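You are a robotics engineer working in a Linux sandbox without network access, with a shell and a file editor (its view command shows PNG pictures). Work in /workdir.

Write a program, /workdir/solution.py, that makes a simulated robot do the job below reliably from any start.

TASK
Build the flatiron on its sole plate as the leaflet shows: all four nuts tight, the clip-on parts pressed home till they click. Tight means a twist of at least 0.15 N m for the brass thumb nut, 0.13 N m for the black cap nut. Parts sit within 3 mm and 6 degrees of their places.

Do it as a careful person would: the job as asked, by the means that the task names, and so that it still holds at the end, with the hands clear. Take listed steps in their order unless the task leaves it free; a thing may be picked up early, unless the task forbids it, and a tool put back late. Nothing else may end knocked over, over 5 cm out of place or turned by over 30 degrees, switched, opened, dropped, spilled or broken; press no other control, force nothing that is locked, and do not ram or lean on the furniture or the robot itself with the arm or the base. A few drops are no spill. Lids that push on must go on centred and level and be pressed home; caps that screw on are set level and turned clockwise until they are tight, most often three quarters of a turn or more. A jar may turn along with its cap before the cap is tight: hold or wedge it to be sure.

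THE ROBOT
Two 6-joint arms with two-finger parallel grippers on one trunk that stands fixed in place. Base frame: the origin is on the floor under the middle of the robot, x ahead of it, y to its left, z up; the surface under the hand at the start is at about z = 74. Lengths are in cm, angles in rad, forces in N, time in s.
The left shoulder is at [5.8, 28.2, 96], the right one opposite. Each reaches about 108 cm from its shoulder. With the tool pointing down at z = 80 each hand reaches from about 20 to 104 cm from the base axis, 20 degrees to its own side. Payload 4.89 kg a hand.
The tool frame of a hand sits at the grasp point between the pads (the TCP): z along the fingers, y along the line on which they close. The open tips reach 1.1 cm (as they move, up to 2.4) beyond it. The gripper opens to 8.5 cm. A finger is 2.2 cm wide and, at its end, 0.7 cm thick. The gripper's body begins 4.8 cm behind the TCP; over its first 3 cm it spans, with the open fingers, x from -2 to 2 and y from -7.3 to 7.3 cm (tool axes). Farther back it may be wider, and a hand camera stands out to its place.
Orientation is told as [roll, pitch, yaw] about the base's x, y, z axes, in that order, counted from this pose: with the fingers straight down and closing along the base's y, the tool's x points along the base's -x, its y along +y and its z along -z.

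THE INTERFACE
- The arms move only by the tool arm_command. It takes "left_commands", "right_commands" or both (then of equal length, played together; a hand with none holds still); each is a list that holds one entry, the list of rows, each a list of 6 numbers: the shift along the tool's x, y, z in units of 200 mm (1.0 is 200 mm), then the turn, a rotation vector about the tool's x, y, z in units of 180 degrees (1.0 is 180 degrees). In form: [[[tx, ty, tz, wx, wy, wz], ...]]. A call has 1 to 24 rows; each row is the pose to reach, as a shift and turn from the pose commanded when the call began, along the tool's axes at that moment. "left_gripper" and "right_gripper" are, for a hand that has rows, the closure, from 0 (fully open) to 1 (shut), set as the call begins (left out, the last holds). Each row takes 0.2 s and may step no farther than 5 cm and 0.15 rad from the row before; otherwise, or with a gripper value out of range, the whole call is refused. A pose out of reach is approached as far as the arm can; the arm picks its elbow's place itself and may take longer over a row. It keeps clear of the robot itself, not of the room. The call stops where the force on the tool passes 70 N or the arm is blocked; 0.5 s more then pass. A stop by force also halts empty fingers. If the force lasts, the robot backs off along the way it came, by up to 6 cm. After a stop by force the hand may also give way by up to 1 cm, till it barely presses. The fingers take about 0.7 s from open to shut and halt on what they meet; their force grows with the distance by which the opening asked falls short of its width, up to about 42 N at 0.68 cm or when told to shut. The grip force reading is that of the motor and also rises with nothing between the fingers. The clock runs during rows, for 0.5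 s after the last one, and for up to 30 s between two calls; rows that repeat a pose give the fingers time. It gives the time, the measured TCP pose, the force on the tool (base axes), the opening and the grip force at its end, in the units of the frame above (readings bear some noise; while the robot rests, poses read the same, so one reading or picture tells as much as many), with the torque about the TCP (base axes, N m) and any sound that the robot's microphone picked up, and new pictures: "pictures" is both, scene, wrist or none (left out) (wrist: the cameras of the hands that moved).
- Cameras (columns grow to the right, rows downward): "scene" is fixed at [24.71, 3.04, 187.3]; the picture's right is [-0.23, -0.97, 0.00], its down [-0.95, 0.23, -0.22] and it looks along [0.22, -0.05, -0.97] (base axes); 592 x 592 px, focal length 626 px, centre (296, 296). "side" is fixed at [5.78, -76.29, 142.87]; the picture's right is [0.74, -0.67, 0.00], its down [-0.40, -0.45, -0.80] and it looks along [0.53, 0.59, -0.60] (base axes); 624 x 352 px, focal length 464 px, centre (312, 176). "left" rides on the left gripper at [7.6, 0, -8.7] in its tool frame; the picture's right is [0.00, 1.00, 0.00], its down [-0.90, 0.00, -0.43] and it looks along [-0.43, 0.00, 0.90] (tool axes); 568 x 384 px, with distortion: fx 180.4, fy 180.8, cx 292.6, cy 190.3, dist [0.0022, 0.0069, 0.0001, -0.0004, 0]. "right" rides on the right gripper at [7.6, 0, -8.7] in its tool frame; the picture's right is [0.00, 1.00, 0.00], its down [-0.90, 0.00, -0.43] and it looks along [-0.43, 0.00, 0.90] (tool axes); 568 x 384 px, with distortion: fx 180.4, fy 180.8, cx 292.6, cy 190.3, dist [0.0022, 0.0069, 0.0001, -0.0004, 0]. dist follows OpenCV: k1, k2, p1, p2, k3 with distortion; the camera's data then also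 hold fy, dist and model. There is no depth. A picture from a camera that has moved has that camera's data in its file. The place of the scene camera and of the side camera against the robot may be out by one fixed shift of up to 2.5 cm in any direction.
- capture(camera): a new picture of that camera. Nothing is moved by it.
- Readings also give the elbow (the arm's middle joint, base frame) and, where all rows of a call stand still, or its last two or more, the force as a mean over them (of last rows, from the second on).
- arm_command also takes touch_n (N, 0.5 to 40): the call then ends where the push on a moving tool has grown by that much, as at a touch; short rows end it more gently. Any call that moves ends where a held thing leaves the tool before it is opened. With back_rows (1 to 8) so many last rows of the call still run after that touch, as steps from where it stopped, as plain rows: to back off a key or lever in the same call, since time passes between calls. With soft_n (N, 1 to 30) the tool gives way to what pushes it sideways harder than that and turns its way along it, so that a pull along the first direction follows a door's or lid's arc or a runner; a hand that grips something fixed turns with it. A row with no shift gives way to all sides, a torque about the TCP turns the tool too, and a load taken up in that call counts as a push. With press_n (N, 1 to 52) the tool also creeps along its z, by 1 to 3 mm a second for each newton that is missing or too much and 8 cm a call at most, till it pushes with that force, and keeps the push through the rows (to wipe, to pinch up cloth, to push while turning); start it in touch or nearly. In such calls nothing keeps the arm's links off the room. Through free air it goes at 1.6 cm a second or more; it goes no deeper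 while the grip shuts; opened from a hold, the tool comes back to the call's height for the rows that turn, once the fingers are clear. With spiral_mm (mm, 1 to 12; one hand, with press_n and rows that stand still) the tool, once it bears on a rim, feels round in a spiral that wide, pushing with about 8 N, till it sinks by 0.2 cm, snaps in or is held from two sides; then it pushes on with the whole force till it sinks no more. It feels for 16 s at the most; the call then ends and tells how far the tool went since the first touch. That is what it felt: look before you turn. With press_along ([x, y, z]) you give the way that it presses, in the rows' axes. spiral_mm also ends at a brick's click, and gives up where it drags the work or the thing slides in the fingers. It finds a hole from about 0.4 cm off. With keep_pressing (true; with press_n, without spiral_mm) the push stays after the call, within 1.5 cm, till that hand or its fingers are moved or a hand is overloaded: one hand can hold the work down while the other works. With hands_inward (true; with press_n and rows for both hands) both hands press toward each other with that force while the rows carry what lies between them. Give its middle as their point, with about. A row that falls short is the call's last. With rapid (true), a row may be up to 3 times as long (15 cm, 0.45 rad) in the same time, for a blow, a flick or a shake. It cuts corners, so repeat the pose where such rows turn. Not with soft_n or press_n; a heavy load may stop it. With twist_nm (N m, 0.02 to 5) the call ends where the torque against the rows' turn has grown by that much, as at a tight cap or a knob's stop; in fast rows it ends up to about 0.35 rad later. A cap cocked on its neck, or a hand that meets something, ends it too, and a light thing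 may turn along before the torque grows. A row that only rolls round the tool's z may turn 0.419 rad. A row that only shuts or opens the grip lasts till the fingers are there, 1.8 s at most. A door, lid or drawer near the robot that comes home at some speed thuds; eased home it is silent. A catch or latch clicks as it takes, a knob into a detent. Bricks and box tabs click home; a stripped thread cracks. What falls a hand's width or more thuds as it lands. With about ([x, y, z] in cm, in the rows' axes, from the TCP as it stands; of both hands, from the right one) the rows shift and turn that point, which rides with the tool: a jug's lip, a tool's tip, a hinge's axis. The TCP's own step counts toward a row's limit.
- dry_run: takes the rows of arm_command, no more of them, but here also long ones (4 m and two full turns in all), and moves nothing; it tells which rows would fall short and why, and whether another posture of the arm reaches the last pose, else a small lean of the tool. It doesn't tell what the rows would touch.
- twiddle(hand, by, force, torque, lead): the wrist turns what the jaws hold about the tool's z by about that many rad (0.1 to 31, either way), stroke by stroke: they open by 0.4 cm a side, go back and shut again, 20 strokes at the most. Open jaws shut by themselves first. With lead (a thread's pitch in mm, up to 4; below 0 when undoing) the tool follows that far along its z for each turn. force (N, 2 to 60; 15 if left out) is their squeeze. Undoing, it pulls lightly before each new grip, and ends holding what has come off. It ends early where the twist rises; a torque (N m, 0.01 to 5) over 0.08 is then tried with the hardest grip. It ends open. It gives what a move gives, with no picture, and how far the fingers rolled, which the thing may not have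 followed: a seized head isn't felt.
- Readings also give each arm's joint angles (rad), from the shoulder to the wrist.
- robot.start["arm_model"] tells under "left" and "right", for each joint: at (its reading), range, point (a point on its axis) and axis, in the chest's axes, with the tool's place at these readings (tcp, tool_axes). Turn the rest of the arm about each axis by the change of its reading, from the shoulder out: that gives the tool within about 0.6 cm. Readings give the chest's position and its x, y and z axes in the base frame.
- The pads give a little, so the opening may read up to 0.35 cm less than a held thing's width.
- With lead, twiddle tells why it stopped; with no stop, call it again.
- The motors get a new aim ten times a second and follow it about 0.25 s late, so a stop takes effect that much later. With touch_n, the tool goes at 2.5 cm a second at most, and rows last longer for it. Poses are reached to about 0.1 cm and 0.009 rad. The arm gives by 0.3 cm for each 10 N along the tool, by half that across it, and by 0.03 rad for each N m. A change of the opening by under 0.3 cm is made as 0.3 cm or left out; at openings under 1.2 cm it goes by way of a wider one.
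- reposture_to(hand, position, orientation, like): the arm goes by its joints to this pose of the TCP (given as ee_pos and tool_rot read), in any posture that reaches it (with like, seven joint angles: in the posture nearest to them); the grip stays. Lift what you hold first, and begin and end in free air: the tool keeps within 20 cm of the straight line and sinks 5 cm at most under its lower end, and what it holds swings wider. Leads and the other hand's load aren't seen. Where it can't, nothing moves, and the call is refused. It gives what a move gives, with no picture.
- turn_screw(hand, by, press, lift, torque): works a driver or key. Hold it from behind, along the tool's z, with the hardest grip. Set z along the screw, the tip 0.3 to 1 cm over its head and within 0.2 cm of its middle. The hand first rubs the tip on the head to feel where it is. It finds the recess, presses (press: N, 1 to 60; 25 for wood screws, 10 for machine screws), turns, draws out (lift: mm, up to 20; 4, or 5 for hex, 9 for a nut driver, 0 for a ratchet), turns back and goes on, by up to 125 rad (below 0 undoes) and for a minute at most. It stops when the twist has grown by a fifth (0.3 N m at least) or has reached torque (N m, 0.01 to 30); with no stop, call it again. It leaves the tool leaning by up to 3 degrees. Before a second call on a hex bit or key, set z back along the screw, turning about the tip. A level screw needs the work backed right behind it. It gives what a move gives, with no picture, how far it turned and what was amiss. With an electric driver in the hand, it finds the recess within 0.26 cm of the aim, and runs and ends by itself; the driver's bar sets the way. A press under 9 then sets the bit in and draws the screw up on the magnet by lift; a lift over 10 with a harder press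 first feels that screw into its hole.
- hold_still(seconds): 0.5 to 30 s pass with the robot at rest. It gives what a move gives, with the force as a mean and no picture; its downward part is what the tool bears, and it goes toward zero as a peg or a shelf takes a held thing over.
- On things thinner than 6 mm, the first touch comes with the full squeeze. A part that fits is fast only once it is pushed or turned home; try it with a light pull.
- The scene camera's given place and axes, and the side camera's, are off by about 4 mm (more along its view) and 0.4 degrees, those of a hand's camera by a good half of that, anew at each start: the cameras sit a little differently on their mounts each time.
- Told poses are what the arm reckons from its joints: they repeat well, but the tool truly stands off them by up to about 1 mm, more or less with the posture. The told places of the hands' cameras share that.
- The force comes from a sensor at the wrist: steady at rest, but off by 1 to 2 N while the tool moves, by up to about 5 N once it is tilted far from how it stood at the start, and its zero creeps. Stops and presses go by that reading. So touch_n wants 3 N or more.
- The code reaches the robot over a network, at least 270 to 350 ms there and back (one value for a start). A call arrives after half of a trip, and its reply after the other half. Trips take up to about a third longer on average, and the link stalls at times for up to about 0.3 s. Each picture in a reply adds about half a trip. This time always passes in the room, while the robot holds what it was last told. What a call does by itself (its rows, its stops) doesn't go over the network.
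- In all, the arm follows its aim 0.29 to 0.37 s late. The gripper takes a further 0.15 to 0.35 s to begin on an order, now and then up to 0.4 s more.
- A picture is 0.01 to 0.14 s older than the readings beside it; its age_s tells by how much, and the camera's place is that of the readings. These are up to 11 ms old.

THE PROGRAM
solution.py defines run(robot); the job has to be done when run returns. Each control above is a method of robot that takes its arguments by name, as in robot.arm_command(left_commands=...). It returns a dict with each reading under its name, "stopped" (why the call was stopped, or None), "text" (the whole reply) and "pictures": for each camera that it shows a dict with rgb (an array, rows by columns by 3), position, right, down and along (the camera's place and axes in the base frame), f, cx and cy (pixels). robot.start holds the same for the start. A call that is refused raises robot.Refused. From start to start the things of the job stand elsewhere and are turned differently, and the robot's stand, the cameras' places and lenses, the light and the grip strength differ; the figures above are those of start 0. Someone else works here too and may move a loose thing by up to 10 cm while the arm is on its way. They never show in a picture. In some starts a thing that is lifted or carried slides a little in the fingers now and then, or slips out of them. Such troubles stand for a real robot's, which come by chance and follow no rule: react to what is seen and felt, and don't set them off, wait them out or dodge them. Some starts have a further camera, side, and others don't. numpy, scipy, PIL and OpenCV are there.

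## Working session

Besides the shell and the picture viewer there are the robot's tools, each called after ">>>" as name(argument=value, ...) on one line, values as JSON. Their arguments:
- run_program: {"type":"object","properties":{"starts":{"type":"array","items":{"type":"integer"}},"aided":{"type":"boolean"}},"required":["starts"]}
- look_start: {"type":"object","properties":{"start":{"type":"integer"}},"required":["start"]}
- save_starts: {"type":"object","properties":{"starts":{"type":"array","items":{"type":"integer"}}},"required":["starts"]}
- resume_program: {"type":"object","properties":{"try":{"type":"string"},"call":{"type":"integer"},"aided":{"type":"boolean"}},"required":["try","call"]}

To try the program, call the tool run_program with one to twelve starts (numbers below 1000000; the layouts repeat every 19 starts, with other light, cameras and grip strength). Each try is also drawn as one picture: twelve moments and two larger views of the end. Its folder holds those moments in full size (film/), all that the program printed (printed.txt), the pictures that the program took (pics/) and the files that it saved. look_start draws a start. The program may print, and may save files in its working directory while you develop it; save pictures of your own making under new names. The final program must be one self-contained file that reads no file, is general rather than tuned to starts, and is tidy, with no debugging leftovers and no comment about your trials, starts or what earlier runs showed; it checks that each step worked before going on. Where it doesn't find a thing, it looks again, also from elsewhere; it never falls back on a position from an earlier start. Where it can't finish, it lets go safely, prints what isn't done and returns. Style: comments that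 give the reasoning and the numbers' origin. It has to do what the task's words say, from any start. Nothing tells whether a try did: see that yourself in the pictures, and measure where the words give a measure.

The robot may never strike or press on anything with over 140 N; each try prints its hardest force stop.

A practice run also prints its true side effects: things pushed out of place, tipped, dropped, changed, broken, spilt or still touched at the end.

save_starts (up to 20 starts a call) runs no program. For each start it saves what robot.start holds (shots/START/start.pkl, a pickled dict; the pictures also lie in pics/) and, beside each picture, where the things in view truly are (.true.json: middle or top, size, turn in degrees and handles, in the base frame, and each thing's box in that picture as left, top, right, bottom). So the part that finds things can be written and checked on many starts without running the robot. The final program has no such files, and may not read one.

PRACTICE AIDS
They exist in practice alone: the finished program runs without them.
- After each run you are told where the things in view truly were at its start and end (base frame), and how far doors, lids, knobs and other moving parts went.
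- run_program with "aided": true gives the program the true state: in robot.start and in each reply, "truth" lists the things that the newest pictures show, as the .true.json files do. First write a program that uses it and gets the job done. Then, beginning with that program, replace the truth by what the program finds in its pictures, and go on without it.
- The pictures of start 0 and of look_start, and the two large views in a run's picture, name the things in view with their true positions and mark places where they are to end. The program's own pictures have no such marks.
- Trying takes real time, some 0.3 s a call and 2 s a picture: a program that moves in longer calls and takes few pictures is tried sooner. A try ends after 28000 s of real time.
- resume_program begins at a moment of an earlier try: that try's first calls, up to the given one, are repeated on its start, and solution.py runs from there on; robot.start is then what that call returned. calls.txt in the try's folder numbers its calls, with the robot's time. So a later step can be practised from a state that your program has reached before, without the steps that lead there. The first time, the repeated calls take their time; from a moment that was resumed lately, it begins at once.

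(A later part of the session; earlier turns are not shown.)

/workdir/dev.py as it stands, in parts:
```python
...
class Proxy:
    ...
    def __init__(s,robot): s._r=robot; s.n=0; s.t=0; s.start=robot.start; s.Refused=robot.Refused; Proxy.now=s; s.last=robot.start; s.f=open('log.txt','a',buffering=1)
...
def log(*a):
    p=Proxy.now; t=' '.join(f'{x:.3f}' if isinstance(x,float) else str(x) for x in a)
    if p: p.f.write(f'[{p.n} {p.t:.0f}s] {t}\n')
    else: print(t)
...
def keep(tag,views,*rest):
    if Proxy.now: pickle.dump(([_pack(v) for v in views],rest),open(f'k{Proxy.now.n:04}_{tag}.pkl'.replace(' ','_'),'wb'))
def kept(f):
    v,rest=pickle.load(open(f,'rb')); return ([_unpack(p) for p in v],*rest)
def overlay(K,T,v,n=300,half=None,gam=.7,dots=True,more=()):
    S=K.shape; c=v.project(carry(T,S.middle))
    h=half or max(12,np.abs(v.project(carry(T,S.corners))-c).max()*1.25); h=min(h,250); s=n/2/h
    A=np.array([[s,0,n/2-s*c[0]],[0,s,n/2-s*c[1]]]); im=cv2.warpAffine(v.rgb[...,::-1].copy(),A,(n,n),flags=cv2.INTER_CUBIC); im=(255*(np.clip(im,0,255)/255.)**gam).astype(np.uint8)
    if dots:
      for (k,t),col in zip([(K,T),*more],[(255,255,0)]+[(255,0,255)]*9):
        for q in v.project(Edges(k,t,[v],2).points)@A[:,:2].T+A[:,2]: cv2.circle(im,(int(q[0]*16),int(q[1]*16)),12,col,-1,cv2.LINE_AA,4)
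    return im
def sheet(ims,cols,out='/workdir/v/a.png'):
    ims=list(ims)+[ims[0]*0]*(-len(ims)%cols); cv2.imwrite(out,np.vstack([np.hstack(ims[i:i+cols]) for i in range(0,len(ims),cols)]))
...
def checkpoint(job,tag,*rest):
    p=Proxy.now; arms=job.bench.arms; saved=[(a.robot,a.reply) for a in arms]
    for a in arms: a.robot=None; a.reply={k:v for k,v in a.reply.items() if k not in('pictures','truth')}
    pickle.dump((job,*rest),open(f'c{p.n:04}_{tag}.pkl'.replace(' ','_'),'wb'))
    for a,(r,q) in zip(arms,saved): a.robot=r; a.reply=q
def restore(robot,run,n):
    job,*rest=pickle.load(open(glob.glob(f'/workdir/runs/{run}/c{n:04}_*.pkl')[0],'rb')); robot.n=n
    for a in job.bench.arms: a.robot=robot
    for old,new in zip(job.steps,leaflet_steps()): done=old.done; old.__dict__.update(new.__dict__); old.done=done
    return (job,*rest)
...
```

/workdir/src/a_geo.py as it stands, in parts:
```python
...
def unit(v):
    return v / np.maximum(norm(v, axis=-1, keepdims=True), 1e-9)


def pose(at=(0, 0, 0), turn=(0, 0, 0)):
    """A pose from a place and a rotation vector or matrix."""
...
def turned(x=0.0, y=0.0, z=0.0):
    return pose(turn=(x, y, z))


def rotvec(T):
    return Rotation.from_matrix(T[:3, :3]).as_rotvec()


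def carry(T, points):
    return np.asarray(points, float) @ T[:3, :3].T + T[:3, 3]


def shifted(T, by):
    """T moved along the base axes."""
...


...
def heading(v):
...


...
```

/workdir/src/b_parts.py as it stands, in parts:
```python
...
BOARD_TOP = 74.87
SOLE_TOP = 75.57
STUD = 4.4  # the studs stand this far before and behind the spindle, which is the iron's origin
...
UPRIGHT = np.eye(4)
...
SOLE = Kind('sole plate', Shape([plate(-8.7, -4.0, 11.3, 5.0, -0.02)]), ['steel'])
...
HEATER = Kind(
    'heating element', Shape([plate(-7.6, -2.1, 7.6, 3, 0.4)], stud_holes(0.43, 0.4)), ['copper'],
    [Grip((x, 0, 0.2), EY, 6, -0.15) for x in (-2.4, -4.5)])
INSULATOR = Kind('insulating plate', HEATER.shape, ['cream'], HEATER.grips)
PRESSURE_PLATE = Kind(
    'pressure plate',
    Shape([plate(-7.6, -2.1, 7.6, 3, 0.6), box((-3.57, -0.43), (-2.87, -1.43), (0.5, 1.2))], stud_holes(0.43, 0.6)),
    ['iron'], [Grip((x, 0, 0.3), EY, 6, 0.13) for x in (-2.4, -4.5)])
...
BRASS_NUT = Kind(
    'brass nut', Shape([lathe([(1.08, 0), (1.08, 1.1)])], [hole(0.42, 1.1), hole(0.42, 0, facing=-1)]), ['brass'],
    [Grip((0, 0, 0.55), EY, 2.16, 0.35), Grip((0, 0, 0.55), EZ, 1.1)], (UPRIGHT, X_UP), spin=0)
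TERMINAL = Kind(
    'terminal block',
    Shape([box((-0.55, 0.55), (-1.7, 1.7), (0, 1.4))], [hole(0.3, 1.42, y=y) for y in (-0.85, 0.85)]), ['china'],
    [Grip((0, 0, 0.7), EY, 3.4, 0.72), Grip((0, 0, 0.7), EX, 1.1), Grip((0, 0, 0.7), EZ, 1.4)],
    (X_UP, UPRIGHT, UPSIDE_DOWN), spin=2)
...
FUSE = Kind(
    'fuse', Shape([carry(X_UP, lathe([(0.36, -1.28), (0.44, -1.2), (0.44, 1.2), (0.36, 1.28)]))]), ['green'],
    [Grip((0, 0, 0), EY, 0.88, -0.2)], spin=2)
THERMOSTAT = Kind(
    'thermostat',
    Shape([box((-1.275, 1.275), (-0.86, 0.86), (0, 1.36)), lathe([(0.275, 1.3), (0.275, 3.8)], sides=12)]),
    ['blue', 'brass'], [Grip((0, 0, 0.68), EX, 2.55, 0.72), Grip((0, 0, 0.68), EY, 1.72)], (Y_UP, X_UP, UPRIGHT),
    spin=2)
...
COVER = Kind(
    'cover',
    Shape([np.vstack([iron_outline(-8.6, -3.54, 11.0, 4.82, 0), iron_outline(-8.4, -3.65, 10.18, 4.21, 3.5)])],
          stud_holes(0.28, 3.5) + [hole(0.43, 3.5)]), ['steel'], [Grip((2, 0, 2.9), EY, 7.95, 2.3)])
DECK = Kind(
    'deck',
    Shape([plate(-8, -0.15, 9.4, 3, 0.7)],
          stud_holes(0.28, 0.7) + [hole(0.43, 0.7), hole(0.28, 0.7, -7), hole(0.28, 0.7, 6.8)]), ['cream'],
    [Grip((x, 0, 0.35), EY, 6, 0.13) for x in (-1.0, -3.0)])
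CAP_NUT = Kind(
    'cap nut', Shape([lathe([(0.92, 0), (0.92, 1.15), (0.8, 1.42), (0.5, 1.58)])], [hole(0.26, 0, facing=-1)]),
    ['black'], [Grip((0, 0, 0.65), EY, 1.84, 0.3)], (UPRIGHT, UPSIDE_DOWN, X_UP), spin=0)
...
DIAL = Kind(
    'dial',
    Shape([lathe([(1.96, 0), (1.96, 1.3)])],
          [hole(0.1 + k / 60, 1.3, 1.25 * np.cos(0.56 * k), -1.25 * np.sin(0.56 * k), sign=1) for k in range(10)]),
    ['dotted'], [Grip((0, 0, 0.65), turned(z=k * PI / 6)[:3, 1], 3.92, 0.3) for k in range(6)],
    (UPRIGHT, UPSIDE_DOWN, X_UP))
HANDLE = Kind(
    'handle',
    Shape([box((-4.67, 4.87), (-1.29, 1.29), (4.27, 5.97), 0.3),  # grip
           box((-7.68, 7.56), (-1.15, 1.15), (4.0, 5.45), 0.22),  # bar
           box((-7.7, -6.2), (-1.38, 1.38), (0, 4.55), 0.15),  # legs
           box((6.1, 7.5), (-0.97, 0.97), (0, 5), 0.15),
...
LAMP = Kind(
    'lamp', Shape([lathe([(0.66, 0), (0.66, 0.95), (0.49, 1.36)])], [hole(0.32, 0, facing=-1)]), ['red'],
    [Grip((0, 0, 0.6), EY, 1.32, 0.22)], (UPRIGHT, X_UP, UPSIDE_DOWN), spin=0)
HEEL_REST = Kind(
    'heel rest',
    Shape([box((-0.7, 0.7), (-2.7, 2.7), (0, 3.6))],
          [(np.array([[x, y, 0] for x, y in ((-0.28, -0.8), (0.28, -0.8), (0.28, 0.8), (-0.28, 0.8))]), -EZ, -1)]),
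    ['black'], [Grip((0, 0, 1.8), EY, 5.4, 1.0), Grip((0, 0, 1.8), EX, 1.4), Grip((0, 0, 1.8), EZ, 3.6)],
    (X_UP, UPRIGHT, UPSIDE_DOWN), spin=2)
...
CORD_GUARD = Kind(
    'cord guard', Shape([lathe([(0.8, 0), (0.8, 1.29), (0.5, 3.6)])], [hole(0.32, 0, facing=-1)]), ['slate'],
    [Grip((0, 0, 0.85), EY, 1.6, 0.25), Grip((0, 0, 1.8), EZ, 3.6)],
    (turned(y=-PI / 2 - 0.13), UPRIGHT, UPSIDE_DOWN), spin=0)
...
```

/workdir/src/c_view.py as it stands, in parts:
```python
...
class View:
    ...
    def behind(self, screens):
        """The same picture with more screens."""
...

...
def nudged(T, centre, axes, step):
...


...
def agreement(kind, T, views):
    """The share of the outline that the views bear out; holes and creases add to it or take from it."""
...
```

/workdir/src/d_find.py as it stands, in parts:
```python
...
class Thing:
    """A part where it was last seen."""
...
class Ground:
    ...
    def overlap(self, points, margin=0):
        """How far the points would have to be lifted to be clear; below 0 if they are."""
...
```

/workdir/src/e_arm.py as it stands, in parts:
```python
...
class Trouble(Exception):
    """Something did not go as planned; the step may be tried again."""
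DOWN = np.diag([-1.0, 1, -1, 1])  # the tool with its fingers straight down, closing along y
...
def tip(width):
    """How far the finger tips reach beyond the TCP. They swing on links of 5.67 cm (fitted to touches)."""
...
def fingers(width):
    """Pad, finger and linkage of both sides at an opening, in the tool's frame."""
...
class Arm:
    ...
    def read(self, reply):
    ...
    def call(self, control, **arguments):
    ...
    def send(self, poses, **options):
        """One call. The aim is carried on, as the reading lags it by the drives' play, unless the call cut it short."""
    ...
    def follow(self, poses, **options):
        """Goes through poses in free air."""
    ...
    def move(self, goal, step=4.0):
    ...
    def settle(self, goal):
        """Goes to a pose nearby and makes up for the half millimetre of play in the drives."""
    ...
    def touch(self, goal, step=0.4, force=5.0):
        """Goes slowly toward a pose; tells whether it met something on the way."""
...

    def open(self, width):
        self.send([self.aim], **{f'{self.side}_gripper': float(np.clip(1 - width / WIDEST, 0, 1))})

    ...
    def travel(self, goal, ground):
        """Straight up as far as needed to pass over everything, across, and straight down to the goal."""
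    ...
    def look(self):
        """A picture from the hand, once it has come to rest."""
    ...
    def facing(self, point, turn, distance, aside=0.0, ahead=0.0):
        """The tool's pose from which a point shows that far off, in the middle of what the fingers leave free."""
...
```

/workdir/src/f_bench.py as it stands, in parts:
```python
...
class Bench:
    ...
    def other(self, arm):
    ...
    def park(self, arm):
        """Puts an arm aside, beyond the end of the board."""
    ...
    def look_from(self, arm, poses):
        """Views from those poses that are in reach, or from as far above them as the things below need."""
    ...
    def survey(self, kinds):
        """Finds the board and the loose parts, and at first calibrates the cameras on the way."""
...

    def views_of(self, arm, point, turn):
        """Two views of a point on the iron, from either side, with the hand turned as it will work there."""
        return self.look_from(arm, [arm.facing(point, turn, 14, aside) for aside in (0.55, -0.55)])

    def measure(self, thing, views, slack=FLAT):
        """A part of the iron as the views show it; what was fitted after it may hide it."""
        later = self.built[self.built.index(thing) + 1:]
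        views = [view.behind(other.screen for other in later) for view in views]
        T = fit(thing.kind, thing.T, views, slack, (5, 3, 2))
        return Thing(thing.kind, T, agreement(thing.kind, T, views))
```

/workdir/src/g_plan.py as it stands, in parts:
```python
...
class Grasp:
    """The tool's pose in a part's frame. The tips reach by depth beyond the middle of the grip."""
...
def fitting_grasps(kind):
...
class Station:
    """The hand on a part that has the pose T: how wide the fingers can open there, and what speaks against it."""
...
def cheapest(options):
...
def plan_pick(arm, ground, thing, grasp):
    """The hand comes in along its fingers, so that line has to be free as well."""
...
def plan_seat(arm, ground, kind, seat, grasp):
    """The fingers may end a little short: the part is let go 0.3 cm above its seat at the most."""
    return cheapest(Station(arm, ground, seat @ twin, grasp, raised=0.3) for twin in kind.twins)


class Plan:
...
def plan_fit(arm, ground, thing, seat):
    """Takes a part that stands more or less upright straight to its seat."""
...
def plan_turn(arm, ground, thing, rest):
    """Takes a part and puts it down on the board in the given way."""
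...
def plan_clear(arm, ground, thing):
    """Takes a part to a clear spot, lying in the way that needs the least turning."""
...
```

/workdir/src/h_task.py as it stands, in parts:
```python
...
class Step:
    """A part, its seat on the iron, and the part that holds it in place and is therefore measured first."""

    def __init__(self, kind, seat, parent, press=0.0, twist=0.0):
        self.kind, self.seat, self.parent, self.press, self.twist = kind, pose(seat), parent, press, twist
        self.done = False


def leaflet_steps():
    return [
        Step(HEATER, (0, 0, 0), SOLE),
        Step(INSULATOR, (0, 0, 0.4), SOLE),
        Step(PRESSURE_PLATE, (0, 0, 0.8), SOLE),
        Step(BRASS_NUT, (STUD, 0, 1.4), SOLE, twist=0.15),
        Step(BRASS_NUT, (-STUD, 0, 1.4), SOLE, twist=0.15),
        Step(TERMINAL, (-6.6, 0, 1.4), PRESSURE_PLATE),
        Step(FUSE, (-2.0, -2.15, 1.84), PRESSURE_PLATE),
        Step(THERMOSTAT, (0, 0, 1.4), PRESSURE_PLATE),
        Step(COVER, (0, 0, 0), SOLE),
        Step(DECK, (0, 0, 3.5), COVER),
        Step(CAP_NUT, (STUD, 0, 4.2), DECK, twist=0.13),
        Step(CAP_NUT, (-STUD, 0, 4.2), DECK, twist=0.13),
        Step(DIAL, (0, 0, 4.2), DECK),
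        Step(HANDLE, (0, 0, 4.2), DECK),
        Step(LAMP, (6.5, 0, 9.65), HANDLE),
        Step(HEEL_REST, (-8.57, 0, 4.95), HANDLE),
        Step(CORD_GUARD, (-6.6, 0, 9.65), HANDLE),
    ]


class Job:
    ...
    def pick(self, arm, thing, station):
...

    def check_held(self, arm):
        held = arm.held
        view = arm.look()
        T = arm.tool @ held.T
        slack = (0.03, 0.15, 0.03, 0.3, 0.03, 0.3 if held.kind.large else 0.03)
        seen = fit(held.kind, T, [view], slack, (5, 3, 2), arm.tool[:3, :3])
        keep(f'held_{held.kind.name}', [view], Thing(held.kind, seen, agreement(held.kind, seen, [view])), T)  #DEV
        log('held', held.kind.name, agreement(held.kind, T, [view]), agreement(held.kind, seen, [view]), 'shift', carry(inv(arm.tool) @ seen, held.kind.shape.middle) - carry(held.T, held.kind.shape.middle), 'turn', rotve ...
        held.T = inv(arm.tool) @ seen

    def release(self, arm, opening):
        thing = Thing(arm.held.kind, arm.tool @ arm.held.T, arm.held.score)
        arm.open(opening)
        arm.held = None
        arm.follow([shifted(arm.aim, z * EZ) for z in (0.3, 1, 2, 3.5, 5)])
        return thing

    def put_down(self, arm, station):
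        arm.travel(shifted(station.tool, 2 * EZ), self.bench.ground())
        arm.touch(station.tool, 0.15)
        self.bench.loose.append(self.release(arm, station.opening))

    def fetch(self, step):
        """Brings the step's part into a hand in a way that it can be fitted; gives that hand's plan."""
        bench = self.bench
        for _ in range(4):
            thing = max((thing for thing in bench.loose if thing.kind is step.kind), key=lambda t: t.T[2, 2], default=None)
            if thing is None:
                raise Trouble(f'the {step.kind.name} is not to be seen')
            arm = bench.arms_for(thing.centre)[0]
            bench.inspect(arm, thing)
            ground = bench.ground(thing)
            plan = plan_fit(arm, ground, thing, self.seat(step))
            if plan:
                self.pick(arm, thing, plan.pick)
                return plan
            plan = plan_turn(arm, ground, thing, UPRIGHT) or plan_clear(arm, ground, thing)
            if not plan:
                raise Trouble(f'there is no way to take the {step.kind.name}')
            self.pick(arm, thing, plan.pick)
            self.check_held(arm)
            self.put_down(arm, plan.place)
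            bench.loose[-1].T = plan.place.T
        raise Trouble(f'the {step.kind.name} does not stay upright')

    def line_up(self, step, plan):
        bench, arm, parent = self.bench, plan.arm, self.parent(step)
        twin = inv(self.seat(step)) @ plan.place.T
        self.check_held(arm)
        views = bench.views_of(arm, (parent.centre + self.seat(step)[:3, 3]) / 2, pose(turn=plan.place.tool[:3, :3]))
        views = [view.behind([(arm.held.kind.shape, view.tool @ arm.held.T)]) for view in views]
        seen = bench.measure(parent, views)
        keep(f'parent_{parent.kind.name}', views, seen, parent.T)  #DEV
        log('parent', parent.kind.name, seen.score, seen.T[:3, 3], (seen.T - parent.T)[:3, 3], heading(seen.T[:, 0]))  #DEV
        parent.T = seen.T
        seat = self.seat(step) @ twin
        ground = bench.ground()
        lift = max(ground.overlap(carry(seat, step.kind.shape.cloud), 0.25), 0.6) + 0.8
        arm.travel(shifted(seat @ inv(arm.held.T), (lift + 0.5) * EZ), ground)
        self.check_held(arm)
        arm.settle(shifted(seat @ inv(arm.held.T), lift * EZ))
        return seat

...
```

View /workdir/v/b.png

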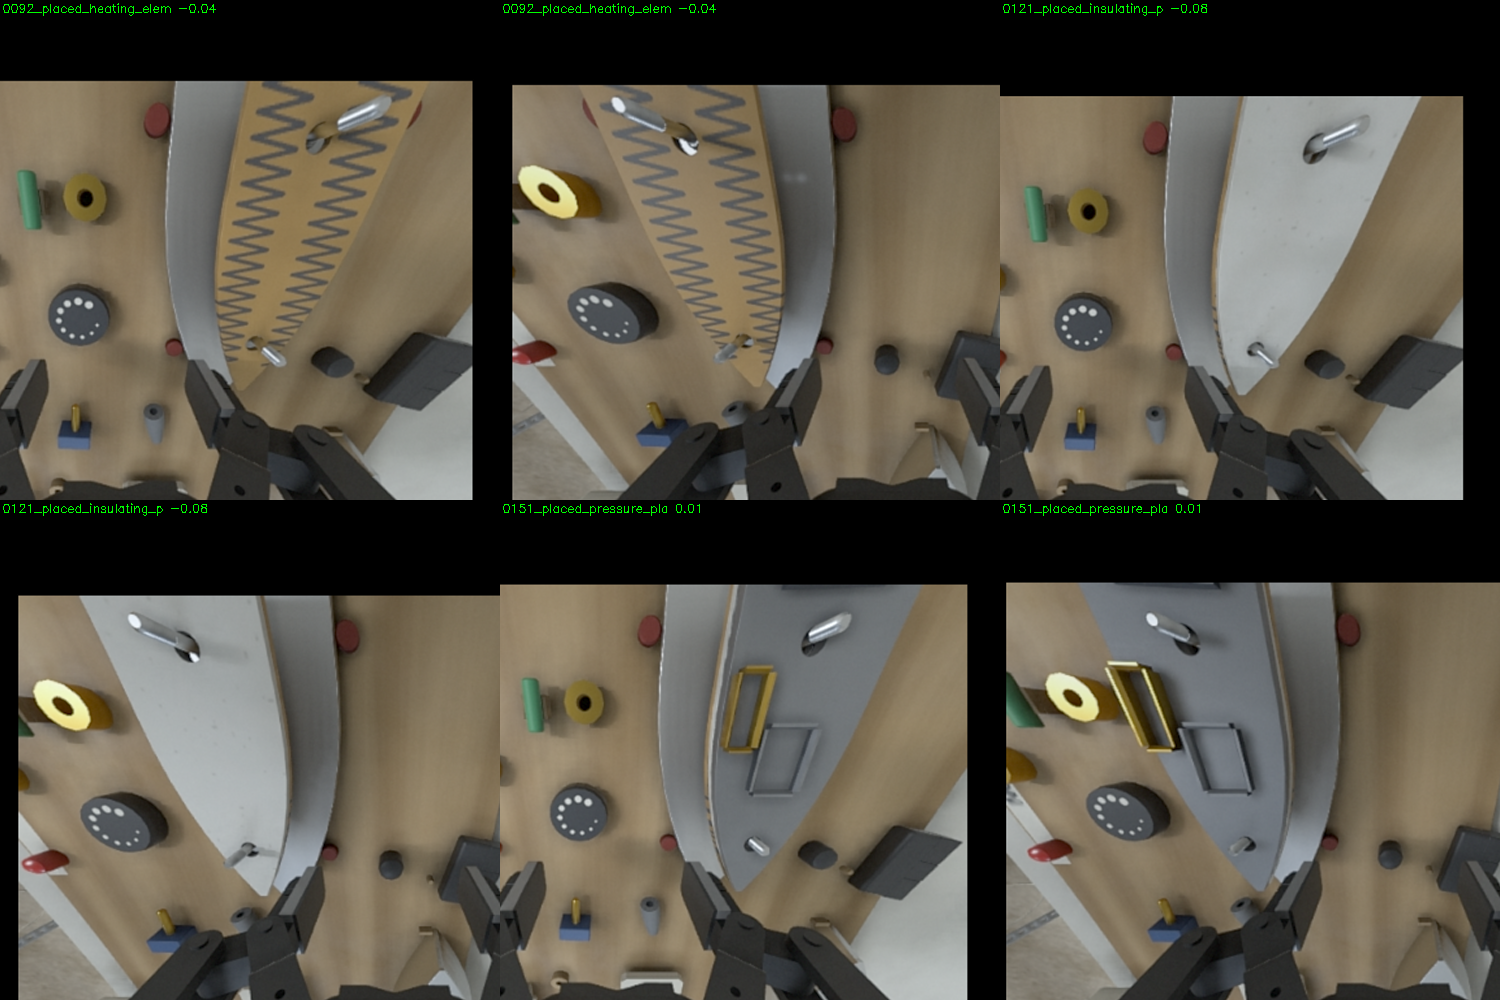

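View /workdir/v/a.png

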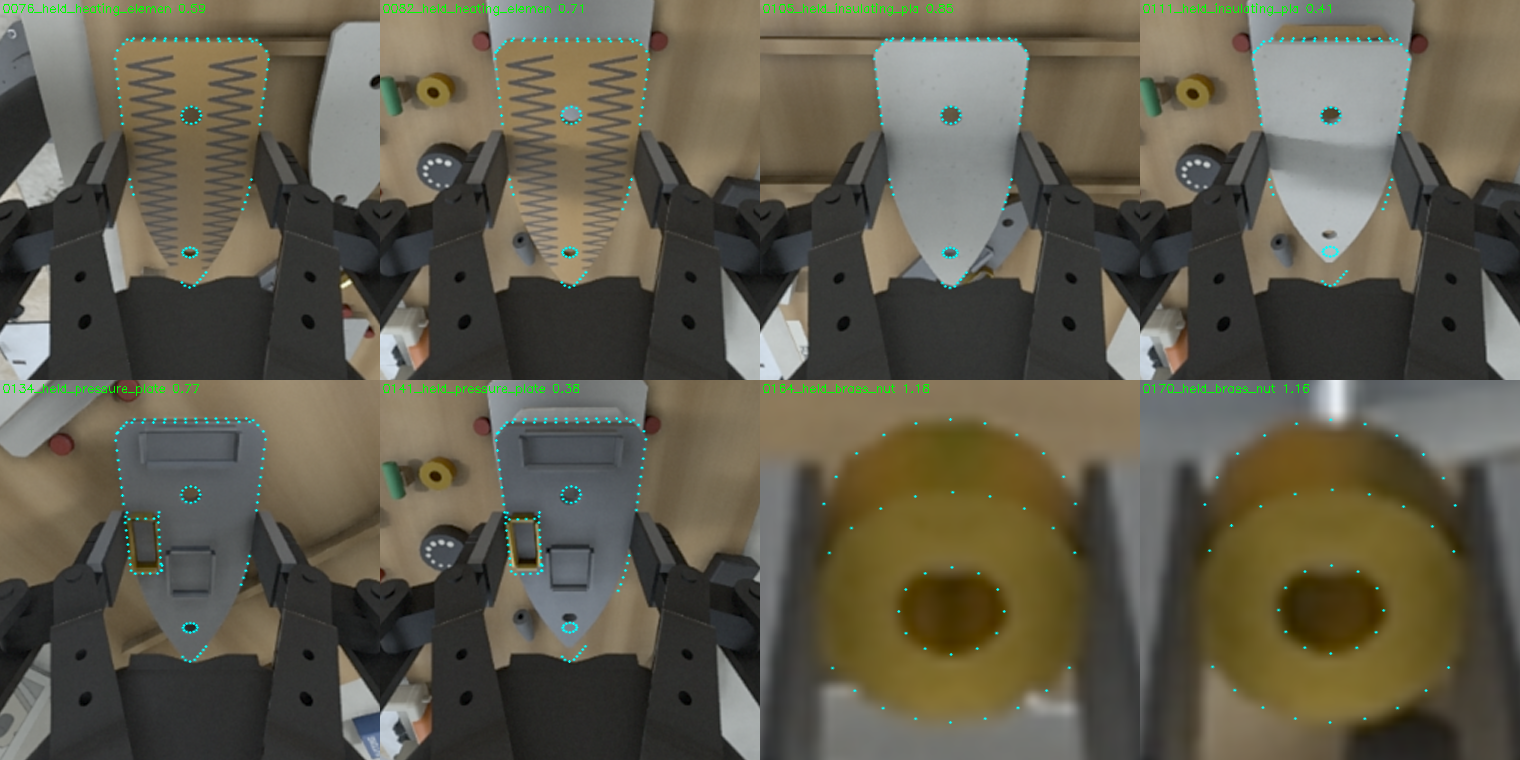

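```bash
cd /workdir && cat > t20.py <<'E'
from dev import *
ims=[]
for f in sorted(glob.glob('runs/014*/k*held_[hip]*')):
    (v,),t,T0=kept(f); K=t.kind; ax=v.tool[:3,:3]; best=[]
    for th in np.arange(-.4,.41,.05):
      for dz in (-.5,0,.5):
        T=nudged(T0,carry(T0,K.grips[0].middle),ax,np.array([0,th,0,0,0,dz])); T=fit(K,T,[v],(.03,.15,.03,.3,.03,.3),(5,3,2),ax); best.append((agreement(K,T,[v]),T))
    s,T=max(best,key=lambda b:b[0]); print(f[-30:],round(s,2),carry(inv(v.tool)@T,K.grips[0].middle)-carry(inv(v.tool)@T0,K.grips[0].middle),rotvec(inv(v.tool)@T@inv(inv(v.tool)@T0)),v.tool[:3,3]); ims.append(overlay(K,T,v,500))
sheet(ims[2:],2)
for f in sorted(glob.glob('runs/014*/k*placed*')):
    vs,t,T0=kept(f); K=t.kind; best=[]
    for dz in np.arange(0,4,.3):
        T=fit(K,shifted(T0,dz*EZ),vs); best.append((agreement(K,T,vs),T))
    s,T=max(best,key=lambda b:b[0]); print(f[-30:],round(s,2),(inv(T0)@T)[:3,3],rotvec(inv(T0)@T))
E
python t20.py
```

```text
k0076_held_heating_element.pkl 0.65 [-0.102 -0.011  0.012] [0.    0.002 0.   ] [45.01 28.67 81.53]
k0082_held_heating_element.pkl 0.71 [-0.033 -0.001  0.019] [0.002 0.002 0.001] [57.52 -0.57 83.85]
0105_held_insulating_plate.pkl 0.91 [-0.07  -0.008  0.004] [-0.002  0.001 -0.004] [55.36 28.69 81.59]
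0111_held_insulating_plate.pkl 0.95 [ 0.047 -0.002  0.244] [0.007 0.134 0.004] [57.53 -0.41 83.9 ]
/k0134_held_pressure_plate.pkl 0.78 [-0.006 -0.001 -0.017] [ 0.018  0.003 -0.006] [55.98 13.32 80.91]
/k0141_held_pressure_plate.pkl 0.77 [ 0.004 -0.001  0.147] [-0.01   0.074  0.004] [57.44 -0.4  84.09]
092_placed_heating_element.pkl 0.51 [ 0.015 -0.029  2.57 ] [ 0.009  0.001 -0.004]
21_placed_insulating_plate.pkl 0.75 [-0.036  0.072  2.663] [0.007 0.001 0.003]
0151_placed_pressure_plate.pkl 0.62 [0.071 0.075 2.689] [0.012 0.002 0.   ]
```

View /workdir/v/a.png

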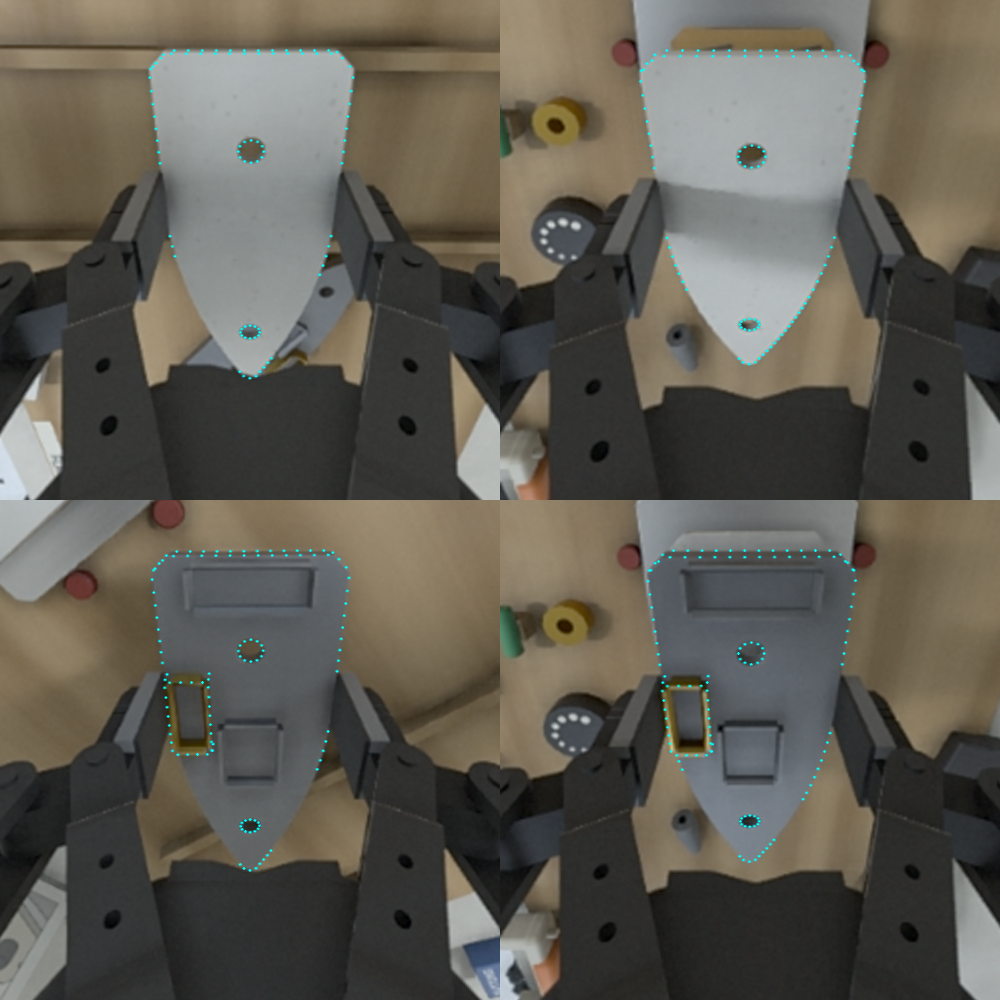

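```bash
cd /workdir
cat > solution.py <<'E'
import sys; sys.path.insert(0,'/workdir')
from dev import *
def nut(arm):
    v=arm.look(); log([ (e['centre'],e['yaw']) for e in arm.reply['truth'] if 'brass' in e['name']],arm.tool[:3,3]); return v
@guarded
def run(robot):
    j,plan,seat=restore(robot,'014_start1',174); arm=plan.arm; b=j.bench
    nut(arm)
    for by in (6.28,6.28,12,12):
        arm.call('twiddle',hand=arm.side,by=by,lead=1.5,torque=.2); nut(arm)
E
```

```text
(no output)
```

>>> resume_program(try="014_start1", call=174, aided=true)

```text
start 1: the program ran to its end; ended at 501 s after 9 calls; force stops 0; side effects: none; picture: runs/015_start1/film.png
truly, at the start (base frame, cm): heating element middle [45.0, 26.3, 76.0], turned -90.0 degrees; insulating plate middle [55.5, 26.3, 76.0], turned -90.0 degrees; pressure plate middle [57.3, 15.3, 75.5], turned 54.0 degrees; steel cover middle [69.8, -27.4, 76.6], turned 92.0 degrees; handle deck middle [53.8, -32.4, 76.1], turned -90.0 degrees; brass thumb nut middle [48.3, -0.3, 75.4], turned 177.0 degrees; brass thumb nut middle [41.5, -4.0, 75.4], turned -115.0 degrees; thermal fuse middle [45.5, -0.5, 76.1], turned -90.0 degrees; terminal block middle [41.0, 10.9, 75.4], turned 161.0 degrees; thermostat middle [46.8, -16.3, 75.8], turned 177.0 degrees; black cap nut middle [70.0, 18.2, 75.7], turned 108.0 degrees; black cap nut middle [65.4, -10.4, 75.7], turned 93.0 degrees; heat dial middle [47.6, -7.0, 75.5], turned -16.0 degrees; iron handle middle [38.4, -34.4, 76.3], turned 87.0 degrees; heel rest middle [71.5, -11.1, 75.6], turned 169.0 degrees; cord guard middle [53.1, -16.8, 75.6], turned -77.0 degrees
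truly, at the end (base frame, cm): heating element middle [57.5, -2.7, 75.8], turned -90.0 degrees; insulating plate middle [57.5, -2.7, 76.2], turned -91.0 degrees; pressure plate middle [57.5, -2.7, 77.0], turned -91.0 degrees; steel cover middle [69.8, -27.4, 76.6], turned 92.0 degrees; handle deck middle [53.8, -32.4, 76.1], turned -90.0 degrees; brass thumb nut middle [57.4, -7.1, 77.5], turned -167.0 degrees; brass thumb nut middle [41.5, -4.0, 75.4], turned -115.0 degrees; thermal fuse middle [45.5, -0.5, 76.1], turned -90.0 degrees; terminal block middle [41.0, 10.9, 75.4], turned -59.0 degrees; thermostat middle [46.8, -16.3, 75.8], turned 177.0 degrees; black cap nut middle [70.0, 18.2, 75.7], turned 108.0 degrees; black cap nut middle [65.4, -10.4, 75.7], turned 93.0 degrees; heat dial middle [47.6, -7.0, 75.5], turned -16.0 degrees; iron handle middle [38.4, -34.4, 76.3], turned 87.0 degrees; heel rest middle [71.5, -11.1, 75.6], turned 170.0 degrees; cord guard middle [53.3, -16.8, 75.6], turned -6.0 degrees
```

```bash
cd /workdir && cut -c1-600 runs/015_start1/log.txt
```

```text
[175 343s] [([57.4, -7.1, 78.0], 137.0), ([41.5, -4.0, 75.4], -115.0)] [57.48 -7.25 80.26]
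      [176 373s] twiddle {'hand': 'left', 'by': 6.28, 'lead': 1.5, 'torque': 0.2} -> [57.51, -7.25, 80.22] w=3.25 F=[0.3, -0.3, 1.1] M=[0.06, 0.06, -0.01] fingers rolled: 6.283 | strokes: 4
[177 374s] [([57.5, -7.1, 77.9], 127.0), ([41.5, -4.0, 75.4], -115.0)] [57.51 -7.25 80.22]
      [178 403s] twiddle {'hand': 'left', 'by': 6.28, 'lead': 1.5, 'torque': 0.2} -> [57.53, -7.23, 80.18] w=3.13 F=[0.8, -0.6, 0.7] M=[0.09, 0.1, -0.01] fingers rolled: 6.283 | strokes: 4
[179 404s] [([57.5, -7.1, 77.8], 128.0), ([41.5, -4.0, 75.4], -115.0)] [57.53 -7.23 80.18]
      [180 447s] twiddle {'hand': 'left', 'by': 12, 'lead': 1.5, 'torque': 0.2} -> [57.57, -7.24, 80.05] w=3.13 F=[0.5, -0.3, 1.1] M=[0.05, 0.06, -0.01] fingers rolled: 12.008 | strokes: 5
[181 448s] [([57.4, -7.1, 77.7], 160.0), ([41.5, -4.0, 75.4], -115.0)] [57.57 -7.24 80.05]
      [182 500s] twiddle {'hand': 'left', 'by': 12, 'lead': 1.5, 'torque': 0.2} -> [57.51, -7.2, 79.99] w=3.13 F=[-0.3, -0.2, 1.0] M=[0.04, -0.03, -0.02] fingers rolled: 12.008 | strokes: 5
[183 501s] [([57.4, -7.1, 77.5], -167.0), ([41.5, -4.0, 75.4], -115.0)] [57.51 -7.2  79.99]
```

```bash
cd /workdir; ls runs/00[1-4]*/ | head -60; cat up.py
```

```text
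runs/002_start0/:
a0.pkl
calls.txt
film
film.png
pics
printed.txt
solution.py

runs/003_start0/:
calls.txt
film
film.png
l0.pkl
l1.pkl
l2.pkl
l3.pkl
l4.pkl
l5.pkl
l6.pkl
l7.pkl
l8.pkl
l9.pkl
pics
printed.txt
solution.py

runs/004_start18/:
brass0.pkl
brass1.pkl
brass2.pkl
brass3.pkl
brass4.pkl
calls.txt
cap0.pkl
cap1.pkl
cap2.pkl
cap3.pkl
cap4.pkl
capU0.pkl
capU1.pkl
capU2.pkl
capU3.pkl
capU4.pkl
cord0.pkl
cord1.pkl
cord2.pkl
cord3.pkl
cord4.pkl
cover0.pkl
cover1.pkl
cover2.pkl
cover3.pkl
cover4.pkl
deck0.pkl
deck1.pkl
deck2.pkl
deck3.pkl
deck4.pkl
dial0.pkl
import sys, cv2
# up.py in out scale [x0 y0 x1 y1]
a=sys.argv
im=cv2.imread(a[1]); s=float(a[3])
if len(a)>4:
    x0,y0,x1,y1=map(int,a[4:8]); im=im[y0:y1,x0:x1]
cv2.imwrite(a[2],cv2.resize(im,None,fx=s,fy=s,interpolation=cv2.INTER_CUBIC))
```

```bash
cd /workdir && ls runs/003_start0/pics; python - <<'E'
import cv2,glob,numpy as np
fs=sorted(glob.glob('runs/003_start0/pics/*.png'))[:10]
ims=[cv2.resize(cv2.imread(f),(284,192)) for f in fs]
for im,f in zip(ims,fs): cv2.putText(im,f[-14:],(2,12),0,.4,(0,0,255))
cv2.imwrite('v/a.png',np.vstack([np.hstack(ims[:5]),np.hstack(ims[5:10])]))
E
```

```text
000_left.json
000_left.png
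000_right.json
000_right.png
000_scene.json
000_scene.png
000_side.json
000_side.png
006_right.json
006_right.png
008_right.json
008_right.png
011_right.json
011_right.png
013_right.json
013_right.png
015_right.json
015_right.png
018_right.json
018_right.png
020_right.json
020_right.png
022_right.json
022_right.png
025_right.json
025_right.png
027_right.json
027_right.png
```

View /workdir/v/a.png

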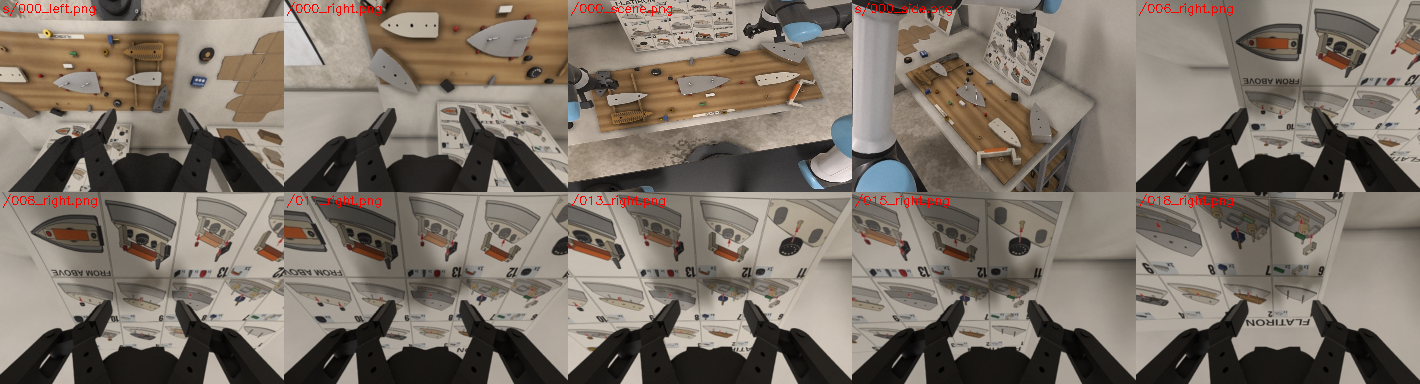

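```bash
cd /workdir && python - <<'E'
s=open('src/h_task.py').read()
a=s.index('    def check_held'); b=s.index('    def release')
s=s[:a]+'''    def check_held(self, arm):
        """Parts may slide in the fingers, downward and about the line of the grip; the picture tells how far."""
        held, view = arm.held, arm.look()
        kind, T, axes = held.kind, arm.tool @ held.T, arm.tool[:3, :3]
        pads = carry(arm.tool, (0, 0, tip(arm.width) - 0.5))
        slack = (0.02, 0.15, 0.02, 0.3, 0.03, 0.3) if kind.large else (0.01, 0.03, 0.01, 0.04, 0.02, 0.3)
        options = []
        for pitch, drop in itertools.product((0, 0.1, -0.1, 0.2, -0.2, 0.35, -0.35), (0, 0.3)):
            seen = fit(kind, shifted(nudged(T, pads, axes, np.array([0, pitch, 0, 0, 0, 0])), -drop * EZ), [view],
                       slack, (4, 3, 2), axes)
            distance, angle = gap(T, seen)
            score = agreement(kind, seen, [view])
            options.append((score - 0.1 * distance - (0.1 if kind.large else 0.5) * angle, score, seen))
        _, score, seen = max(options, key=lambda option: option[0])
        keep(f'held_{kind.name}', [view], Thing(kind, seen, score), T)  #DEV
        log('held', kind.name, agreement(kind, T, [view]), score, 'shift', carry(inv(arm.tool) @ seen, carry(inv(T), pads)) - carry(inv(arm.tool), pads), 'turn', rotvec(inv(arm.tool) @ seen @ inv(held.T)))  #DEV
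        held.T = inv(arm.tool) @ seen

'''+s[b:]
a=s.index('    def line_up')
s=s[:a]+'''    def hand_over(self, giver, thing):
        """The handle lies on its side and is too long to be turned between the fingers. So one hand takes
        it by one end of its grip and leans it halfway over, and the other takes it from its top."""
        bench, taker = self.bench, self.bench.other(giver)
        ground, side = bench.ground(thing), np.sign(thing.T[2, 1])
        top = unit(np.array([0, -giver.sign, 1.0]))
        flank = side * unit(np.array([0, giver.sign, 1.0]))
        meeting = pose((bench.board[0, 3] - 3, 0, 98), np.c_[np.cross(flank, top), flank, top]) @ pose(-5 * EZ)
        plans = []
        for grip, way, depth in itertools.product(HANDLE.grips[2:], (1, -1), (0.9, 0.5)):
            grasp = Grasp(grip, -side * EY, way, depth)
            plans.append(Plan(giver, plan_pick(giver, ground, thing, grasp), Station(giver, ground, meeting, grasp),
                              -2 * depth))
        given = cheapest(plans)
        if not given:
            return None
        taken = cheapest(Plan(taker, Station(taker, ground, meeting, grasp),
                              plan_seat(taker, ground, HANDLE, bench.iron @ pose(4.2 * EZ), grasp))
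                         for grasp in fitting_grasps(HANDLE)
                         if norm(grasp.grip.middle - given.pick.grasp.grip.middle) > 4.2)
        if not taken:
            return None
        self.pick(giver, thing, given.pick)
        giver.travel(meeting @ inv(giver.held.T), ground)
        self.check_held(giver)
        giver.settle(meeting @ inv(giver.held.T))
        taker.open(taken.pick.opening + 1)
        taker.travel(taken.pick.tool @ pose(-10 * EZ), ground)
        taker.move(taken.pick.tool @ pose(-4 * EZ))
        view = taker.look().behind([(fingers(round(giver.width, 1)), giver.tool)])
        seen = fit(HANDLE, giver.tool @ giver.held.T, [view], (0.02,) * 3 + (0.2,) * 3, (5, 3, 2))
        keep('meeting', [view], Thing(HANDLE, seen, agreement(HANDLE, seen, [view])), meeting)  #DEV
        log('meeting', agreement(HANDLE, seen, [view]), (seen - meeting)[:3, 3], rotvec(inv(meeting) @ seen))  #DEV
        if taker.touch(seen @ taken.pick.grasp.T):
            raise Trouble('the hands met as the handle was handed over')
        taker.open(taken.pick.grasp.width - 1.2)
        if abs(taker.width - taken.pick.grasp.width + 0.15) > 0.45:
            raise Trouble('the second hand missed the handle')
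        giver.open(given.pick.opening + 0.6)
        giver.held, taker.held = None, Thing(HANDLE, inv(taken.pick.grasp.T), thing.score)
        giver.move(giver.aim @ pose(-12 * EZ), 2.0)
        bench.park(giver)
        return taken

    def line_up(self, step, plan):
        bench, arm, parent = self.bench, plan.arm, self.parent(step)
        twin = inv(self.seat(step)) @ plan.place.T
        self.check_held(arm)
        views = bench.views_of(arm, parent, pose(turn=plan.place.tool[:3, :3]))
        views = [view.behind([(arm.held.kind.shape, view.tool @ arm.held.T)]) for view in views]
        seen = bench.measure(parent, views)
        keep(f'parent_{parent.kind.name}', views, seen, parent.T)  #DEV
        log('parent', parent.kind.name, seen.score, seen.T[:3, 3], (seen.T - parent.T)[:3, 3], heading(seen.T[:, 0]))  #DEV
        parent.T = seen.T
        seat = self.seat(step) @ twin
        ground = bench.ground()
        lift = max(ground.overlap(carry(seat, step.kind.shape.cloud), 0.25), 0.6) + 0.8
        arm.travel(shifted(seat @ inv(arm.held.T), (lift + 0.5) * EZ), ground)
        self.check_held(arm)
        arm.settle(shifted(seat @ inv(arm.held.T), lift * EZ))
        return seat

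    def lower(self, arm, step, seat):
        def above():
            return (arm.tool @ arm.held.T - seat)[:3, 3]
        arm.touch(shifted(arm.aim, (-0.15 - above()[2]) * EZ), 0.15)
        log('lowered', above(), arm.force)  #DEV
        for _ in range(2):
            if above()[2] > step.near:
                arm.press(12, spiral_mm=3)
                log('spiralled', above(), arm.force)  #DEV
        if above()[2] > step.near:
            raise Trouble(f'the {step.kind.name} does not go in')

    def tighten(self, arm, step, seat):
        R = arm.aim[:3, :3]
        upright = turned(z=heading(-R[:, 0])) @ DOWN
        place = (arm.tool @ arm.held.T)[:2, 3]
        arm.open(arm.width + 0.8)
        arm.held = None
        for _ in range(8):
            arm.settle(shifted(upright, (*place, seat[2, 3] + 0.7 + tip(step.kind.grips[0].width))))
            arm.call('twiddle', hand=arm.side, by=12.0, lead=0.8, torque=1.5 * step.twist)
            if arm.reply['fingers rolled'] < 11.5:
                return

    def do(self, step):
        bench = self.bench
        plan = self.fetch(step)
        arm = plan.arm
        seat = self.line_up(step, plan)
        checkpoint(self, 'lined', plan, seat)  #DEV
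        self.finish(step, plan, seat)

    def finish(self, step, plan, seat):
        bench, arm = self.bench, plan.arm
        self.lower(arm, step, seat)
        if step.press:
            arm.press(step.press)
            log('pressed', (arm.tool @ arm.held.T - seat)[:3, 3])  #DEV
        if step.twist:
            self.tighten(arm, step, seat)
        self.release(arm, plan.place.opening)
        thing = Thing(step.kind, seat)
        bench.built.append(thing)
        step.done = True
        views = bench.views_of(arm, thing, pose(turn=plan.place.tool[:3, :3]))
        seen = bench.measure(thing, views, FREE)
        keep(f'placed_{thing.kind.name}', views, seen, seat)  #DEV
        log('PLACED', thing.kind.name, seen.score, (inv(self.seat(step)) @ seen.T)[:3, 3], rotvec(inv(seat) @ seen.T))  #DEV
        checkpoint(self, 'placed')  #DEV
'''
s=s.replace('''        thing = Thing(arm.held.kind, arm.tool @ arm.held.T, arm.held.score)
        arm.open(opening)
        arm.held = None
        arm.follow([shifted(arm.aim, z * EZ) for z in (0.3, 1, 2, 3.5, 5)])
        return thing
''','''        arm.open(opening)
        arm.held = None
        arm.follow([shifted(arm.aim, z * EZ) for z in (0.3, 1, 2, 3.5, 5)])
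''')
s=s.replace('''        arm.travel(shifted(station.tool, 2 * EZ), self.bench.ground())
        arm.touch(station.tool, 0.15)
        self.bench.loose.append(self.release(arm, station.opening))
''','''        arm.travel(shifted(station.tool, 2 * EZ), self.bench.ground())
        arm.touch(station.tool, 0.15)
        self.bench.loose.append(Thing(arm.held.kind, station.T, arm.held.score))
        self.release(arm, station.opening)
''')
s=s.replace('''            bench.loose[-1].T = plan.place.T
''','')
s=s.replace('''            plan = plan_turn(arm, ground, thing, UPRIGHT) or plan_clear(arm, ground, thing)
''','''            if thing.kind is HANDLE:
                plan = self.hand_over(arm, thing)
                if plan:
                    return plan
            else:
                plan = plan_turn(arm, ground, thing, UPRIGHT)
            plan = plan or plan_clear(arm, ground, thing)
''')
s=s.replace("plan = plan_fit(arm, ground, thing, self.seat(step))","plan = plan_fit(arm, ground, thing, self.seat(step))")
s=s.replace('''    def __init__(self, kind, seat, parent, press=0.0, twist=0.0):
        self.kind, self.seat, self.parent, self.press, self.twist = kind, pose(seat), parent, press, twist
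''','''    def __init__(self, kind, seat, parent, near, press=0.0, twist=0.0):
        self.kind, self.seat, self.parent, self.near = kind, pose(seat), parent, near
        self.press, self.twist = press, twist
''')
a=s.index('        Step(HEATER'); b=s.index('    ]\n',a)
s=s[:a]+'''        Step(HEATER, (0, 0, 0), SOLE, 0.7),
        Step(INSULATOR, (0, 0, 0.4), SOLE, 0.7),
        Step(PRESSURE_PLATE, (0, 0, 0.8), SOLE, 0.4),
        Step(BRASS_NUT, (STUD, 0, 1.4), SOLE, 0.7, twist=0.15),
        Step(BRASS_NUT, (-STUD, 0, 1.4), SOLE, 0.7, twist=0.15),
        Step(TERMINAL, (-6.6, 0, 1.4), PRESSURE_PLATE, 0.3, 20),
        Step(FUSE, (-2.0, -2.15, 1.84), PRESSURE_PLATE, 0.6),
        Step(THERMOSTAT, (0, 0, 1.4), PRESSURE_PLATE, 0.3, 20),
        Step(COVER, (0, 0, 0), SOLE, 0.3),
        Step(DECK, (0, 0, 3.5), COVER, 0.3),
        Step(CAP_NUT, (STUD, 0, 4.2), DECK, 0.7, twist=0.13),
        Step(CAP_NUT, (-STUD, 0, 4.2), DECK, 0.7, twist=0.13),
        Step(DIAL, (0, 0, 4.2), DECK, 0.5, 30),
        Step(HANDLE, (0, 0, 4.2), DECK, 0.4, 40),
        Step(LAMP, (6.5, 0, 9.65), HANDLE, 0.4, 30),
        Step(HEEL_REST, (-8.57, 0, 4.95), HANDLE, 0.7, 30),
        Step(CORD_GUARD, (-6.6, 0, 9.65), HANDLE, 0.4, 30),
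'''+s[b:]
open('src/h_task.py','w').write(s)

s=open('src/f_bench.py').read()
a=s.index('    def views_of'); b=s.index('    def measure')
s=s[:a]+'''    def views_of(self, arm, thing, turn):
        """Two views of the whole of a part on the iron, from either side, with the hand turned as it works there."""
        distance = max(13, 1.12 * np.ptp(thing.cloud @ turn[:3, 0]))
        return self.look_from(arm, [arm.facing(thing.centre, turn, distance, aside) for aside in (0.5, -0.5)])

'''+s[b:]
open('src/f_bench.py','w').write(s)

s=open('src/e_arm.py').read()
s=s.replace('''    def open(self''','''    def press(self, force, rows=15, **options):
        """Pushes straight down, whichever way the hand leans."""
        self.send([self.aim] * rows, press_n=force, press_along=list(-self.aim[2, :3]), **options)

    def open(self''')
open('src/e_arm.py','w').write(s)
s=open('src/b_parts.py').read()
s=s.replace("SOLE_TOP = 75.57","SOLE_TOP = 75.6").replace("EY, 6, -0.15)","EY, 6, -0.4)")
open('src/b_parts.py','w').write(s)
s=open('src/g_plan.py').read()
s=s.replace("raised=0.3","raised=0.5").replace("let go 0.3 cm","let go 0.5 cm")
open('src/g_plan.py','w').write(s)
E
cat > solution.py <<'E'
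import sys; sys.path.insert(0,'/workdir')
from dev import *
@guarded
def run(robot):
    j=Job(robot); b=j.bench
    b.survey([s.kind for s in j.steps]); checkpoint(j,'surveyed')
    for step in j.steps: j.do(step)
    for a in b.arms: b.park(a)
E
python -c "import dev"
```

```text
(no output)
```

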